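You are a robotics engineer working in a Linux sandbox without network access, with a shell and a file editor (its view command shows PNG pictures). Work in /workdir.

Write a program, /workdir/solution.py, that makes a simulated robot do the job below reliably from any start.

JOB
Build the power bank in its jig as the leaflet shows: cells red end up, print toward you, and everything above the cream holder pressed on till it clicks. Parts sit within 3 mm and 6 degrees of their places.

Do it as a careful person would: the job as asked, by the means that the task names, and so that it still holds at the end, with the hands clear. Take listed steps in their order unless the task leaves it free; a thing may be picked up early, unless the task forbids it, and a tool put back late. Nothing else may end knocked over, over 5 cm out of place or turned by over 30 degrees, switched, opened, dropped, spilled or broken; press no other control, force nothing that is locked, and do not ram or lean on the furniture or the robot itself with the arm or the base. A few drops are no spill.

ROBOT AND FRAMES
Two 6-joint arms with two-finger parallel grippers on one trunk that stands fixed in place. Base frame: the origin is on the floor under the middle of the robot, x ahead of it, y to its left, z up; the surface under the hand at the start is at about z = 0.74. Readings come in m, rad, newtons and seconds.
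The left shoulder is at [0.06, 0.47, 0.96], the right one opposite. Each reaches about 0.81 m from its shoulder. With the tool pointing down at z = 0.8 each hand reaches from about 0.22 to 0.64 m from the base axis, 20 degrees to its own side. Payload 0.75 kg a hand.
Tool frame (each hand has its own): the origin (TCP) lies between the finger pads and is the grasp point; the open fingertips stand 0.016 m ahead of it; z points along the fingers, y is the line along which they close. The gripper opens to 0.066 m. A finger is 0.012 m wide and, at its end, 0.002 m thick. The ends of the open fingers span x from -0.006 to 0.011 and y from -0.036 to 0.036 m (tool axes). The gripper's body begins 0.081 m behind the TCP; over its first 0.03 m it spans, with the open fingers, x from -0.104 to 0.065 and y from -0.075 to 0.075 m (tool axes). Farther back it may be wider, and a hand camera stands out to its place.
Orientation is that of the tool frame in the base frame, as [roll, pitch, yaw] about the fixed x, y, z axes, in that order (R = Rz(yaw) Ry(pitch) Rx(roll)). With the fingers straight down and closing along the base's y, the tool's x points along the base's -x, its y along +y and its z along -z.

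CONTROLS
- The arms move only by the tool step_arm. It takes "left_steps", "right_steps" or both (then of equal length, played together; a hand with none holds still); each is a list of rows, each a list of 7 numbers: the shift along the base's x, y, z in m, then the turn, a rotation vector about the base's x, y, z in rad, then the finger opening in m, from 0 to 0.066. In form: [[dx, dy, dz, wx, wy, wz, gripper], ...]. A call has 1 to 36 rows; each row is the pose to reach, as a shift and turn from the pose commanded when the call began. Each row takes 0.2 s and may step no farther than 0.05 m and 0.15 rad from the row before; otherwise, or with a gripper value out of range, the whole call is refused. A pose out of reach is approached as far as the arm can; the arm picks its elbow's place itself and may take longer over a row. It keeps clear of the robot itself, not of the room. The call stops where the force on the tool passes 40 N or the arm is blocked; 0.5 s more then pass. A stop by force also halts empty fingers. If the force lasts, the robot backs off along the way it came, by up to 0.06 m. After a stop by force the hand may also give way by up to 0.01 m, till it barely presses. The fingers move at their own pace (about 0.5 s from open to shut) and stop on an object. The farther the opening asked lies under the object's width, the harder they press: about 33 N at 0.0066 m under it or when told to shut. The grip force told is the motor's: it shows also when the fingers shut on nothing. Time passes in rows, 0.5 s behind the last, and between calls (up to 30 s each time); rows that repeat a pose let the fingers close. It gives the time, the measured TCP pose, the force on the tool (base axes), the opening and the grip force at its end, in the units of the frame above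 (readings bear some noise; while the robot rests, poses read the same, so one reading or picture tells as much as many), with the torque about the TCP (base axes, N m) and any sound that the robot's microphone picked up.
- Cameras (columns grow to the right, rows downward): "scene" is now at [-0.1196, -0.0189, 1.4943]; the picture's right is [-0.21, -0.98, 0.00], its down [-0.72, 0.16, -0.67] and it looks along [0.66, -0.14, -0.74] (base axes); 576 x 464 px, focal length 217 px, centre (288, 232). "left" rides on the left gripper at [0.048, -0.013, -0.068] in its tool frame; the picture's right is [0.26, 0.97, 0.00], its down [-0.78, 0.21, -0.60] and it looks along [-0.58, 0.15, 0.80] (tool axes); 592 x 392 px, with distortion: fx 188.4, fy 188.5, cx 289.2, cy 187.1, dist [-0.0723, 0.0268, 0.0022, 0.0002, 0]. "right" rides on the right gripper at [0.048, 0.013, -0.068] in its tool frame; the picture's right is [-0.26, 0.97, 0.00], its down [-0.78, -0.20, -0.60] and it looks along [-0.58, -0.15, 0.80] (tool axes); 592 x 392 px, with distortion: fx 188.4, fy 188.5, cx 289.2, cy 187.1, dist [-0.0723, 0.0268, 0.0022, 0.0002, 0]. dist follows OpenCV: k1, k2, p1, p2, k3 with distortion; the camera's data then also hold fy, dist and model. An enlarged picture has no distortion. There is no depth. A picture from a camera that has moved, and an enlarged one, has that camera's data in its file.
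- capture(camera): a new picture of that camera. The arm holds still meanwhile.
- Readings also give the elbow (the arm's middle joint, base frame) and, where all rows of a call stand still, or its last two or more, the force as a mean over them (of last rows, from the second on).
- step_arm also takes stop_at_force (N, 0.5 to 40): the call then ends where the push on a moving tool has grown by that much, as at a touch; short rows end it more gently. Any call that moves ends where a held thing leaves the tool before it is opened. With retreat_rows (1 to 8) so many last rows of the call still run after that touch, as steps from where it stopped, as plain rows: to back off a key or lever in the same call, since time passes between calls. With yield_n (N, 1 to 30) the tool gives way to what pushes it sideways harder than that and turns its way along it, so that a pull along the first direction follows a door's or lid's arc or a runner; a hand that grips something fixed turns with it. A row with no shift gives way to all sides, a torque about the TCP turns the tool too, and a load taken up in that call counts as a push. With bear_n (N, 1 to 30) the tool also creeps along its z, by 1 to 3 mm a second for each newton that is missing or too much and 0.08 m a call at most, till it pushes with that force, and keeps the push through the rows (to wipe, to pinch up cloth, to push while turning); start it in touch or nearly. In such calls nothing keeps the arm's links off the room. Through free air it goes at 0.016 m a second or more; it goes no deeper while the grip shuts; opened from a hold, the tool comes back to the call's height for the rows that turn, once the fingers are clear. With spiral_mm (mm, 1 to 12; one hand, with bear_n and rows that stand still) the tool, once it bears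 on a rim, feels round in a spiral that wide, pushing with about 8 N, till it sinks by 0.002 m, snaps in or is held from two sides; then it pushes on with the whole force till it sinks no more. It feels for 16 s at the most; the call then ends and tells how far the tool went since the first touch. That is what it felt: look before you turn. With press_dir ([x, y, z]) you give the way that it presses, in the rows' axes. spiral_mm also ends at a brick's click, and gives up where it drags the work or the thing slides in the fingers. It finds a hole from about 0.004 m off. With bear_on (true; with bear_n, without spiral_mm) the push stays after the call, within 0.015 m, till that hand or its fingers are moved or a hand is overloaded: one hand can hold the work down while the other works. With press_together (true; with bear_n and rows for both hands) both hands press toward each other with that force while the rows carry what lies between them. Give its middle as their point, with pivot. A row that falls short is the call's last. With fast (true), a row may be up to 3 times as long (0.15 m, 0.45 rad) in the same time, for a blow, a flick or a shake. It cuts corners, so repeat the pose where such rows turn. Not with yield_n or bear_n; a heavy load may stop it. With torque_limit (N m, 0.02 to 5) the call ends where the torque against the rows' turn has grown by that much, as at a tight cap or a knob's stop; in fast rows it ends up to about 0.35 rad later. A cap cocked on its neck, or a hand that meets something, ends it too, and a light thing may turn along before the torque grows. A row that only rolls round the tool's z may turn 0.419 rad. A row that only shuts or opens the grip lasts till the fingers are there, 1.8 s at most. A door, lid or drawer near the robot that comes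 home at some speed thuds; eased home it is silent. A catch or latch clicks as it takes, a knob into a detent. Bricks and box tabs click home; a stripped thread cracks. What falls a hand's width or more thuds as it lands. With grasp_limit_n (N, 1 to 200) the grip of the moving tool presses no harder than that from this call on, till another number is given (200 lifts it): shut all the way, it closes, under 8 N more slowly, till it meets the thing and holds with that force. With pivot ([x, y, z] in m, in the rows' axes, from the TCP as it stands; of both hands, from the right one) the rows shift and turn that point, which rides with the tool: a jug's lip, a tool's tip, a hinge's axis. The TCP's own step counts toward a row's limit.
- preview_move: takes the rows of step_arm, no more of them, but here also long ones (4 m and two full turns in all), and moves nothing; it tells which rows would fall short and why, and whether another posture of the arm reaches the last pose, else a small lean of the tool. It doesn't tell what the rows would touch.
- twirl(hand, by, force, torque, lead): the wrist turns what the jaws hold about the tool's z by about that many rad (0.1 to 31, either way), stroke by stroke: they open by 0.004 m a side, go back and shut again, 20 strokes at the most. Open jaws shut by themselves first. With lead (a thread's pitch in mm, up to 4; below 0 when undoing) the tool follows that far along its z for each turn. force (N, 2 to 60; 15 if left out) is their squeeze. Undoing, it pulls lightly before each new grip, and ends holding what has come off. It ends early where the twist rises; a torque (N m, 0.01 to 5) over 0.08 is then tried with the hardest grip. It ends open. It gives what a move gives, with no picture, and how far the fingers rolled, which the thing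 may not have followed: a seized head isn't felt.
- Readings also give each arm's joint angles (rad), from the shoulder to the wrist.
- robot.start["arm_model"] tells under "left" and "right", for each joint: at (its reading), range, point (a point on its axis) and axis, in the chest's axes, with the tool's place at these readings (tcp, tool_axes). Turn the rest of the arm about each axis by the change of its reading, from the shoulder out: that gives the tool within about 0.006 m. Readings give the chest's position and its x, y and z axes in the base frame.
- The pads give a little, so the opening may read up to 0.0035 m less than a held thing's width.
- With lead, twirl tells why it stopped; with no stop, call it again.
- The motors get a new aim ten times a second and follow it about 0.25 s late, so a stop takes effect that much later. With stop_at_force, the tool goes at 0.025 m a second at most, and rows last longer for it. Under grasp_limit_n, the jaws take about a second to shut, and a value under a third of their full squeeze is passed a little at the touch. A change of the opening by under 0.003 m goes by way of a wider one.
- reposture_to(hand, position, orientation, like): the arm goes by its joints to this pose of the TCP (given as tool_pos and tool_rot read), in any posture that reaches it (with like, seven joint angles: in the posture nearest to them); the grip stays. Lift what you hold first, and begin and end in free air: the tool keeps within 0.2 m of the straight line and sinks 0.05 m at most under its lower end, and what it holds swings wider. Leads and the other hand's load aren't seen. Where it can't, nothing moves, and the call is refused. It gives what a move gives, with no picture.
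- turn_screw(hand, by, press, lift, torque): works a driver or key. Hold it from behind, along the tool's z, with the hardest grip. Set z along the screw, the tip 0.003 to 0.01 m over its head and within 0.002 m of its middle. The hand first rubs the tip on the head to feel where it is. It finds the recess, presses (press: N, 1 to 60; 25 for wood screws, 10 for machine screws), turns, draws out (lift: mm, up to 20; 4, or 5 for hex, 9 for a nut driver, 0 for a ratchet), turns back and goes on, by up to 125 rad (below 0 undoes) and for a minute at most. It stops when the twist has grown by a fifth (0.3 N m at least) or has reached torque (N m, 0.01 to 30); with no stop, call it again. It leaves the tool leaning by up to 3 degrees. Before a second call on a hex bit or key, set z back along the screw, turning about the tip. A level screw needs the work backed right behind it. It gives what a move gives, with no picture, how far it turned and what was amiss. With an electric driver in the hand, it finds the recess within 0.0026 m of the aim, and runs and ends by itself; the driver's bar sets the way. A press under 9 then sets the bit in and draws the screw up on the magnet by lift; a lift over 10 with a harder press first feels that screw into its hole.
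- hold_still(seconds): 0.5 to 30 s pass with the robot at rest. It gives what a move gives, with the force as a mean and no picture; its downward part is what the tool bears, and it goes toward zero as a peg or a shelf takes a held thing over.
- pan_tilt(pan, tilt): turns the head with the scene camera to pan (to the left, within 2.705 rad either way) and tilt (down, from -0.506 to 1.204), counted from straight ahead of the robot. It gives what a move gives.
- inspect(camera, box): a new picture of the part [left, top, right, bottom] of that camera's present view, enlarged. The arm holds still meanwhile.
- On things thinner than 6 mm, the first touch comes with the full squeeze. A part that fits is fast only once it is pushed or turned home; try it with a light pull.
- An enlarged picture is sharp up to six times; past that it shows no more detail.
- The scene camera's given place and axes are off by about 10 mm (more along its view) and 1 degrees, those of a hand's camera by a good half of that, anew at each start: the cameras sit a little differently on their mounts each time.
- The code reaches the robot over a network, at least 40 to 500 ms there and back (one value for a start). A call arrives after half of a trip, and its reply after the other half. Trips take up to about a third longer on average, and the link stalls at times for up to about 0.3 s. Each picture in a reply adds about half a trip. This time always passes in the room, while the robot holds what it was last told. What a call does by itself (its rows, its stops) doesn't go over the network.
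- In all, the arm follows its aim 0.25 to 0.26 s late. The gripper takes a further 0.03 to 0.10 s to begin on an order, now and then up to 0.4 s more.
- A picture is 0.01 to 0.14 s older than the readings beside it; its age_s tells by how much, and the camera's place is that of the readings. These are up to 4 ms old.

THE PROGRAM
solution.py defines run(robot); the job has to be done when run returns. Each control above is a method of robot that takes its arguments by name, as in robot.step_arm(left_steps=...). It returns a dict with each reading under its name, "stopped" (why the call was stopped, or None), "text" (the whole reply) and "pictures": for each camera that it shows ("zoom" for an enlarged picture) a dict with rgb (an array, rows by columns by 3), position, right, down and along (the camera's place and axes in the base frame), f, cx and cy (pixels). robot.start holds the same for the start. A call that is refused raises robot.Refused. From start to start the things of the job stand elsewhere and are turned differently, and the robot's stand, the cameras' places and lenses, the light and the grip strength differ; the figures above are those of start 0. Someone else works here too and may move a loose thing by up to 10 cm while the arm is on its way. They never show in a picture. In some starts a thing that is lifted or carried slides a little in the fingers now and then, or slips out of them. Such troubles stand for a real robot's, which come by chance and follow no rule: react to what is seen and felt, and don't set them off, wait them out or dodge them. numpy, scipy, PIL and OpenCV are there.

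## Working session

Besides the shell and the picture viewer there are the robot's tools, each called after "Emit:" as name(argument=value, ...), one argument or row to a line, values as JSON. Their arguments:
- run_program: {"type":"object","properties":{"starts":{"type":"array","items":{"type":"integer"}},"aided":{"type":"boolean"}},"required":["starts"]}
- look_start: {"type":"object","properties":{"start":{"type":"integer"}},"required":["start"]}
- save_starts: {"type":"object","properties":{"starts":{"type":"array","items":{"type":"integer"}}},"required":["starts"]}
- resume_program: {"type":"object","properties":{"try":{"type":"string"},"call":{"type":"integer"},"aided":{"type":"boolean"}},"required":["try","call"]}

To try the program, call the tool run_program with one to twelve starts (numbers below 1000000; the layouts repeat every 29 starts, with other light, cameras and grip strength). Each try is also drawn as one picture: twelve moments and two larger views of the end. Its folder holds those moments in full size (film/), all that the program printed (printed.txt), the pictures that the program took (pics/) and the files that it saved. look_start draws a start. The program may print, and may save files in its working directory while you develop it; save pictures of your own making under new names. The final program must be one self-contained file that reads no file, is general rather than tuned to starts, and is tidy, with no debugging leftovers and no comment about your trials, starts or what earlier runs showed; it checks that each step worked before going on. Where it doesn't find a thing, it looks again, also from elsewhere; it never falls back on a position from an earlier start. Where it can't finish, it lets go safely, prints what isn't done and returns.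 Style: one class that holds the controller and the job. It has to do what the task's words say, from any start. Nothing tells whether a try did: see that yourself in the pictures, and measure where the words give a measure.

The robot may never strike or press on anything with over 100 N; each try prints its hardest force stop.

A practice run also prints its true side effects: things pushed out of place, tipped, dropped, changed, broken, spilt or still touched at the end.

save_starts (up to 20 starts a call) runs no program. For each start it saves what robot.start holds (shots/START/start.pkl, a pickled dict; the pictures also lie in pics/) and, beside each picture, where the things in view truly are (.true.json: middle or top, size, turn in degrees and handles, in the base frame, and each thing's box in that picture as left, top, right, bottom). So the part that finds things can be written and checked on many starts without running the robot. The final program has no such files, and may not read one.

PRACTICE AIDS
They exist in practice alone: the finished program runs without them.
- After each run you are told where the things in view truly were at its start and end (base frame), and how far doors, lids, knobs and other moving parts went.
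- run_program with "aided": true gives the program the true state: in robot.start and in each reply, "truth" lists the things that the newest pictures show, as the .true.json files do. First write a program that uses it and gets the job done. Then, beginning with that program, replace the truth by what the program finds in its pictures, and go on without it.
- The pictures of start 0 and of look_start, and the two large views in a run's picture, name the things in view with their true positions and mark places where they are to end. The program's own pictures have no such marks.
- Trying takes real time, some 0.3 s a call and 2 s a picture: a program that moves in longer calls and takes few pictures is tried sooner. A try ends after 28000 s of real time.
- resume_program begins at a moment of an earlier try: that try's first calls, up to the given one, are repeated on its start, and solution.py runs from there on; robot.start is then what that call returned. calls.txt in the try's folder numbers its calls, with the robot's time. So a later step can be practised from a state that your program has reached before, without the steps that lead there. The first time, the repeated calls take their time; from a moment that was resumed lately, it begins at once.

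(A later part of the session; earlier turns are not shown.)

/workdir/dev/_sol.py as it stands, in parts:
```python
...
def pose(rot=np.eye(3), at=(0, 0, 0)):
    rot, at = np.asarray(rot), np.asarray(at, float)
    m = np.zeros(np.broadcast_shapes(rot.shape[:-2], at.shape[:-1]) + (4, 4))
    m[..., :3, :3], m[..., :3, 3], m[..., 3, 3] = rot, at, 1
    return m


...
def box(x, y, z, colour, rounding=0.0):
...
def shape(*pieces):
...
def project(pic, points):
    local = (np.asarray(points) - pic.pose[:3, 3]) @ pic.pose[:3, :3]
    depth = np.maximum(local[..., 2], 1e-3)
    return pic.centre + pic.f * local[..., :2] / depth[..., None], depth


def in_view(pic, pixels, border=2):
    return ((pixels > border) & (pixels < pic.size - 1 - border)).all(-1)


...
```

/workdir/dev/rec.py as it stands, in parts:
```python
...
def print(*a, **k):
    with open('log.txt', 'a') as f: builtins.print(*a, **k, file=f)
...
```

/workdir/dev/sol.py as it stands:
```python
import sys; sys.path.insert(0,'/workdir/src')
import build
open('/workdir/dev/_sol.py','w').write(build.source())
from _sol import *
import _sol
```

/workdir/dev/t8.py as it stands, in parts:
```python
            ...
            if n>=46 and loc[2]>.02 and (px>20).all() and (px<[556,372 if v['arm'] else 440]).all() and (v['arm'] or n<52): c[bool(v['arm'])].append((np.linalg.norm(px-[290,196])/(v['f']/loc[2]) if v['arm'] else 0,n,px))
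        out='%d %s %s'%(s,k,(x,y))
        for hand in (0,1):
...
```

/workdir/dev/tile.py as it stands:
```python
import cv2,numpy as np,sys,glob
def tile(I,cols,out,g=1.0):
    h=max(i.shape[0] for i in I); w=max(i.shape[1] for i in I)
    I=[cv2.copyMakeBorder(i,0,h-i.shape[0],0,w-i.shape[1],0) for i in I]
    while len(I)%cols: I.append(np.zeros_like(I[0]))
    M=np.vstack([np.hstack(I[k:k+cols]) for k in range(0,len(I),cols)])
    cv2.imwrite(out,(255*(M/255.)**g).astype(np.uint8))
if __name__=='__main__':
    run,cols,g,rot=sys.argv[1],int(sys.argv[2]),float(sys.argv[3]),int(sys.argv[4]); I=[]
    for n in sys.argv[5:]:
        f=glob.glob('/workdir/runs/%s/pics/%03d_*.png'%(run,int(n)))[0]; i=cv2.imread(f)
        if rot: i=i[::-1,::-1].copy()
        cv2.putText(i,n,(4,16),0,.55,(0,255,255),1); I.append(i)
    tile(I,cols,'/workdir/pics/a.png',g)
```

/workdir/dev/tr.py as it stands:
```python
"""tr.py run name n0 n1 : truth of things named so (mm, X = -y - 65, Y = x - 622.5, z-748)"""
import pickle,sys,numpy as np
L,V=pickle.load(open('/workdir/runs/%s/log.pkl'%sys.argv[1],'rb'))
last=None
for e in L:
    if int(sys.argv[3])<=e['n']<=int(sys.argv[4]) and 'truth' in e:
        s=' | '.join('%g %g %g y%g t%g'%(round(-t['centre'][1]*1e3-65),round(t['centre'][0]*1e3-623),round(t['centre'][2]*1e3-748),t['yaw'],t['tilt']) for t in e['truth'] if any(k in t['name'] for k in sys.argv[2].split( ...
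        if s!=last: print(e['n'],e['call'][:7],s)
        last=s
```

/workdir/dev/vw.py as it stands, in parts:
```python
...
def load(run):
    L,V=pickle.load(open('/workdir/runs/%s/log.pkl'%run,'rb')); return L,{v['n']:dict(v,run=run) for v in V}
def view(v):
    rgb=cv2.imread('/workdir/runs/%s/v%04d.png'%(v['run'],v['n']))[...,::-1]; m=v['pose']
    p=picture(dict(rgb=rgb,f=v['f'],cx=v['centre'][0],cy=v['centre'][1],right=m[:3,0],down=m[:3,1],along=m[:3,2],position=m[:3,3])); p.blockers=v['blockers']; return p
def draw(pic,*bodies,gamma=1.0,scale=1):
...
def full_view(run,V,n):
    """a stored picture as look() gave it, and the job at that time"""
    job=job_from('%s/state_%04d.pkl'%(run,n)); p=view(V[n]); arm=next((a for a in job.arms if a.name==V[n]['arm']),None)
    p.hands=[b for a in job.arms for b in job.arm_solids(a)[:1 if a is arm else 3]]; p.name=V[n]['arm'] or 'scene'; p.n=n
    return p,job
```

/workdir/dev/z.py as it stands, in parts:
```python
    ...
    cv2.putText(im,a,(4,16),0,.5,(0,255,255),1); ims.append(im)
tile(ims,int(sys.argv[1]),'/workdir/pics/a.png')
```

```bash
cd /workdir/dev; grep -n -v REFUSED ../runs/034_start8/log.txt | awk '/== holder/,0' | cut -c1-130 | head -90; ./py tr.py 034_start8 holder 0 2000 | tail -5
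```

```text
4:== holder [ 0.  0. 56.] call 46 real 102
5:     scene slate 0.71 [ 261. -207.   10.] 1.13 shell
6:     scene slate 0.52 [421. -87.  10.] -inf shell
7:     scene slate 0.51 [ 218. -266.   10.] 1.12 shell
8:     scene cream 0.37 [-316.  -15.   10.] 1.49 holder
9:     scene teal 0.52 [-335. -245.   10.] 1.50 cell
10:     scene teal 0.40 [-315.  -94.   10.] 1.47 cell
11:     scene teal 0.40 [-395. -150.   10.] 1.38 cell
12:     scene teal 0.39 [-365.   61.   10.] 1.37 cell
13:     scene teal 0.39 [-238.   59.   10.] 1.30 cell
14:     scene teal 0.37 [-207.  -95.   10.] 1.43 cell
15:     scene teal 0.32 [-256. -265.   10.] 1.26 cell
16:     scene teal 0.31 [-187. -233.   10.] 1.32 cell
17:     scene red 0.26 [ -94. -253.   10.] 1.57 rail
18:     scene red 0.24 [-119. -121.   10.] 1.53 rail
19:     scene green 0.08 [  -6. -256.   10.] 0.70 board
20:     scene green 0.08 [  54. -236.   10.] 0.70 board
21:     scene black 0.50 [425. -85.  10.] 1.35 lid
22:     scene orange 0.75 [170.  54.  10.] 1.54 button
23:     scene white 0.94 [  32. -237.   10.] 0.81 plug
24:     scene white 0.94 [  13. -244.   10.] 0.92 plug
25:     scene white 0.86 [  -7. -251.   10.] 0.72 plug
26:     scene white 0.83 [  48. -225.   10.] 0.60 plug
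27:     scene white 0.81 [ 230. -105.   10.] 1.53 plug
28:     scene white 0.79 [ 339. -319.   10.] 0.92 plug
29:     scene white 0.63 [300. 114.  10.] 1.13 plug
30:   doubt plug 1.53 [ 229. -107.   -2.] plug 1.60
31:   doubt plug 1.13 [300. 118.  -9.] plug 1.47
32:   doubt shell 1.13 [ 205. -247.   -4.] shell 1.21
33:   doubt plug 0.92 [ 341. -319.  -10.] plug 1.24
34:   doubt plug 0.92 [   7. -223.   -3.] plug 0.49
35:   doubt plug 0.81 [  30. -220.   -8.] plug 0.64
36:   doubt plug 0.72 [  15. -232.   -3.] plug 0.87
37:   doubt board 0.70 [  27. -234.   -7.] board 1.15
38:     scene white 0.74 [  46. -226.   10.] 0.65 plug
39:     scene white 0.62 [222. -25.  10.] 1.20 display
40:     scene white 0.43 [   1. -237.   10.] 0.63 plug
41:     scene white 0.40 [  50. -245.   10.] 0.81 plug
42:     scene white 0.39 [  25. -229.   10.] 0.70 display
43:     scene white 0.38 [  30. -251.   10.] 0.64 plug
44:     scene white 0.37 [   8. -258.   10.] 0.64 plug
45:   doubt display 1.20 [220. -20.   0.] display 1.51
46:   examined holder 1.80 [ 2.2 -5.   4.3 -3.1 -3.8 -1.5] tilt 0
47:  chart [0.7 8.1]
48:  pick 8.8 left [-0.  -0.  12.5] 0.013900000000000001
49:   80 far 0.92/349 [-0.4 -0.5  1.6] [-4. -1. -6.] sd [0.1 0.1 0.3] [7. 4. 2.]
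50:   82 near 0.94/333 [-0.1 -0.1  0.2] [-0. -0.  3.] sd [0.1 0.1 0.2] [5. 3. 2.]
51:   85 at  [-0.2 -0.1 -1. ] [2. 1. 0.] 
52:   opening 12.8 for 13.9
53:   88 in hand 0.90/284 [0.1 0.2 0. ] [ 4. -1.  1.] sd [0.1 0.1 0.2] [5. 3. 2.]
54:  move left rest 8.0
55:   92 down  [ 1.  -0.4  0.3] [-0. -4. -1.] 
56:  pick 4.8 right [ 0.     0.707 12.793] 0.039799999999999995
57:   100 far 0.19/373 [-5.5  0.9  7.9] [ 34. -35. -55.] sd [0.9 0.6 0.5] [ 7.  6. 11.]
58:Snag: the holder is not where it was.
59:   gone holder -0.25
60:     scene cream 0.24 [ -35. -369.   10.] -inf holder
61:     scene cream 0.14 [  40. -234.   10.] -inf holder
62:     scene cream 0.24 [ -35. -369.   10.] -inf holder
63:     scene cream 0.14 [  40. -234.   10.] -inf holder
64:     right cream 0.27 [ -31. -369.   10.] 0.96 holder
65:   doubt holder 0.96 [ -18. -402.   -8.] holder 0.70
66:     right cream 0.19 [401. -89.  10.] 0.19 holder
67:     right cream 0.08 [446. -40.  10.] 0.19 holder
68:     right cream 0.07 [ -22. -345.   10.] -inf holder
69:     left cream 0.20 [ -53. -355.   10.] 0.06 holder
70:Snag: no holder is to be seen.
71:     scene cream 0.24 [ -35. -369.   10.] -inf holder
72:     scene cream 0.13 [  40. -234.   10.] -inf holder
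73:     scene cream 0.25 [ -35. -369.   10.] -inf holder
74:     scene cream 0.13 [  38. -234.   10.] -inf holder
75:     right cream 0.23 [ -30. -369.   10.] -inf holder
76:     left cream 0.12 [ -63. -359.   10.] -inf holder
77:     right cream 0.14 [ -45. -361.   10.] -inf holder
78:Snag: no holder is to be seen.
79:     scene cream 0.25 [ -35. -369.   10.] -inf holder
80:     scene cream 0.14 [  40. -234.   10.] -inf holder
81:     scene cream 0.25 [ -35. -369.   10.] -inf holder
82:     scene cream 0.13 [  40. -234.   10.] -inf holder
83:     right cream 0.24 [ -30. -370.   10.] -inf holder
84:     right cream 0.26 [414. -70.  10.] 0.28 holder
85:     right cream 0.11 [464. -25.  10.] 0.26 holder
86:     right cream 0.09 [ 412. -137.   10.] 0.16 holder
87:     left cream 0.36 [ -44. -364.   10.] 0.98 holder
88:   doubt holder 0.98 [ -17. -402.   -8.] holder 0.59
89:     left cream 0.13 [ -37. -396.   10.] -inf holder
90:Snag: no holder is to be seen.
91:     scene cream 0.24 [ -35. -369.   10.] -inf holder
92:     scene cream 0.13 [  38. -234.   10.] -inf holder
93:     scene cream 0.24 [ -35. -369.   10.] -inf holder
90 repostu -24 -350 29 y30 t0
91 step_ar -26 -350 6 y30 t0
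92 step_ar -25 -350 0 y30 t0
99 repostu -18 -397 0 y30 t0
100 inspect -18 -401 0 y30 t0
```

```bash
cd /workdir/dev; cat > /tmp/g.py <<'E'
from vw import *
L,V=load('034_start8'); ims=[]
for n in sorted(V):
    if 99<n<135:
        p,job=full_view('034_start8',V,n); c=project(p,np.array([-.018,-.401,0]))[0]
        if in_view(p,c,-30): im=draw(p,(shape(box((-300,185),1300,(700,840),None)),job.room),gamma=.7); cv2.putText(im,'%d %s'%(n,p.name),(4,16),0,.55,(0,255,255),1); ims.append(im)
tile(ims[:9],3,'/workdir/pics/a.png')
E
./py /tmp/g.py
```

```text
(no output)
```

View /workdir/pics/a.png

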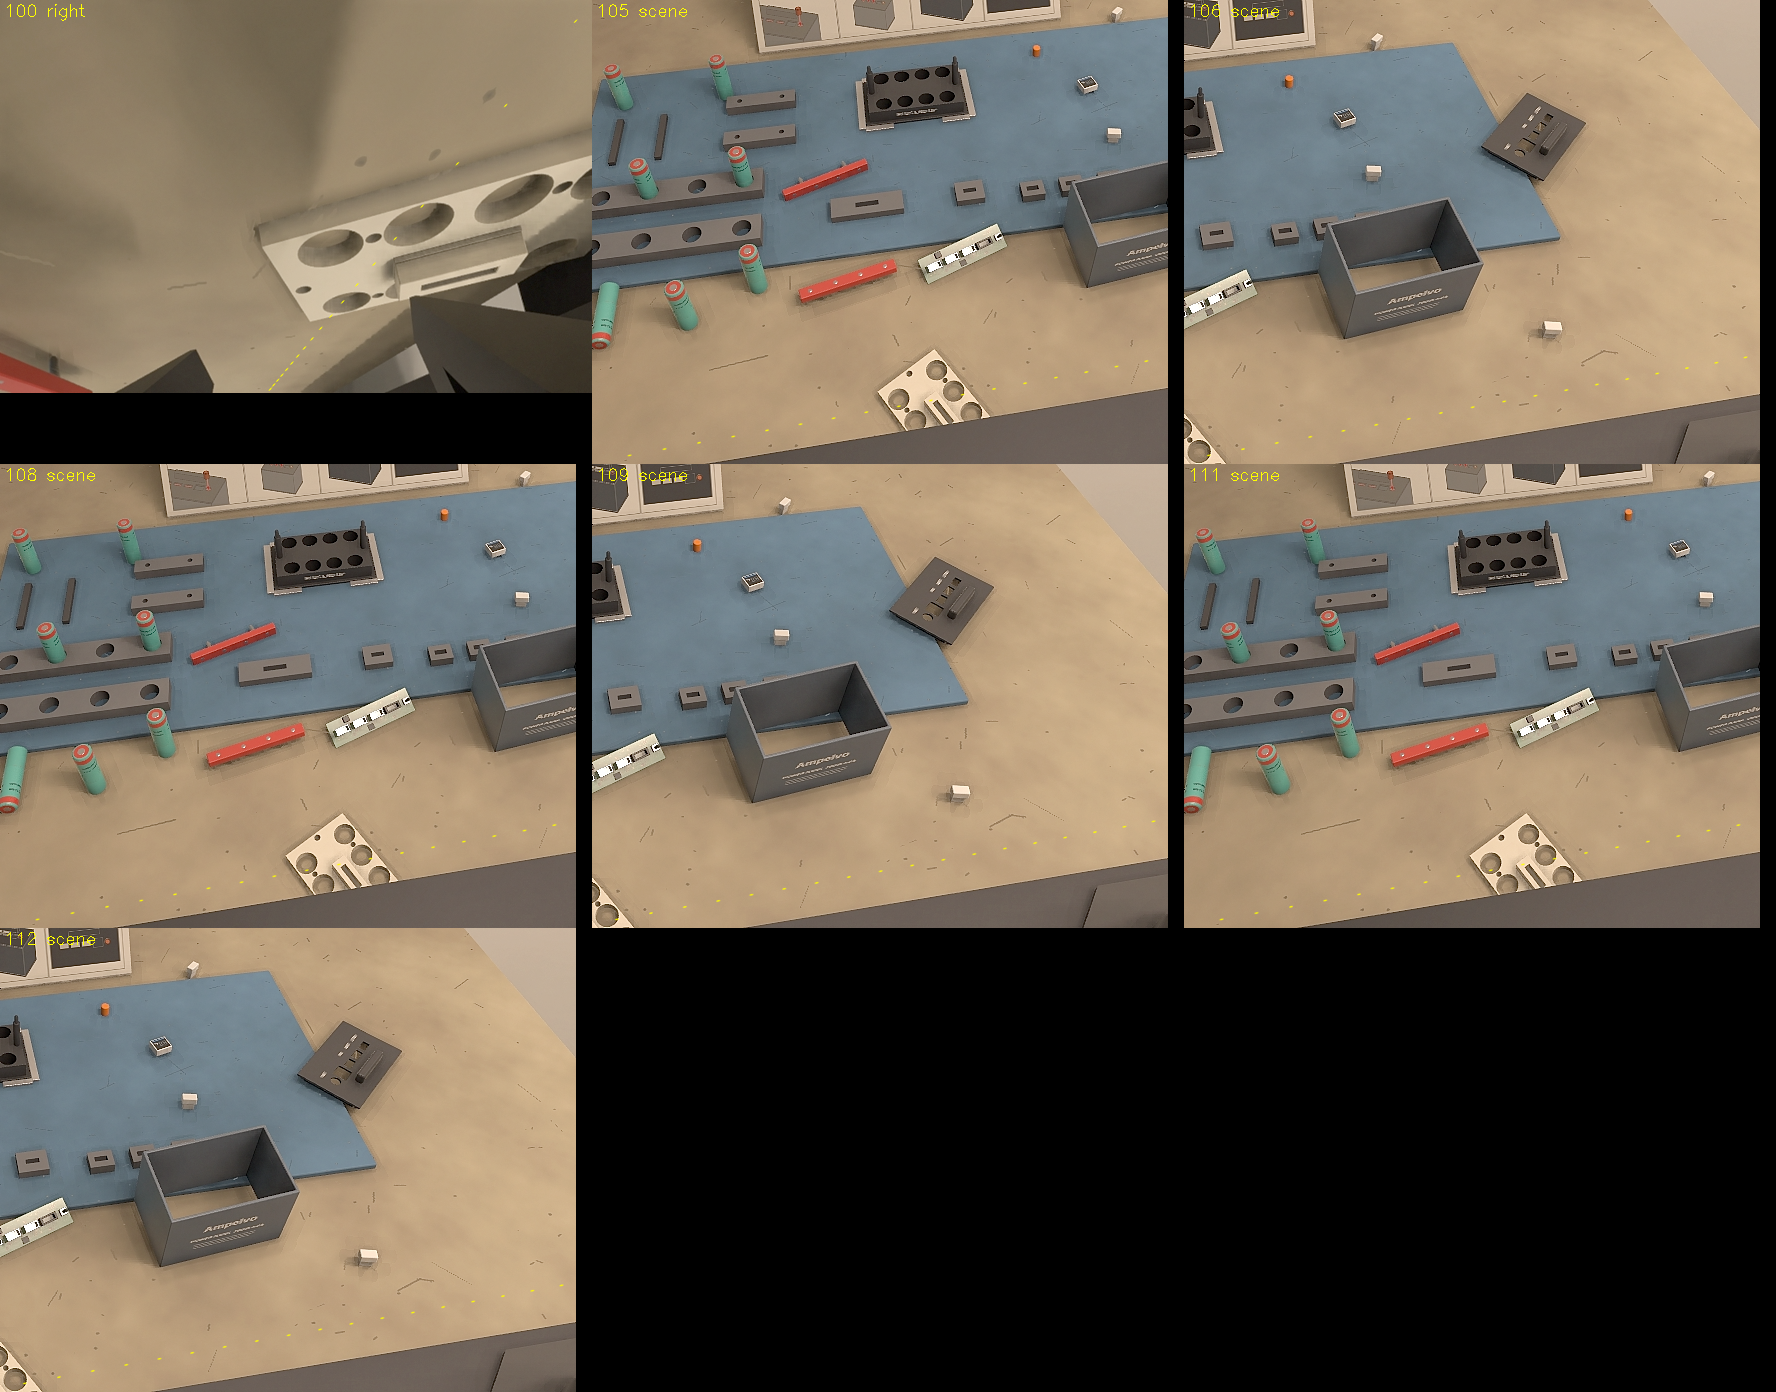

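```bash
cd /workdir/dev; cat > /tmp/g.py <<'E'
from vw import *
L,V=load('034_start8'); ims=[]
for n in sorted(V):
    if n>113 and V[n]['arm']:
        p=view(V[n]); c=project(p,np.array([[-.018,-.44,0.06],[.1,-.44,.06],[-.1,-.44,.06]]))[0]
        if in_view(p,c,0).any():
            p,job=full_view('034_start8',V,n); p.blockers=p.blockers[:0]
            im=draw(p,(shape(box((-300,185),1300,(700,840),None)),job.room),(shape(box((-300,165),1300,(740,840),None)),job.room),(shape(box((-300,185),1300,(740,800),None)),job.room),gamma=.6); cv2.putText(im,'%d %s %s'%(n,p.name,(p.pose[:3,3]*1e3).round()),(4,16),0,.55,(0,255,255),1); ims.append(im)
print(len(ims)); tile(ims[:9],3,'/workdir/pics/a.png')
E
./py /tmp/g.py
```

```text
11
```

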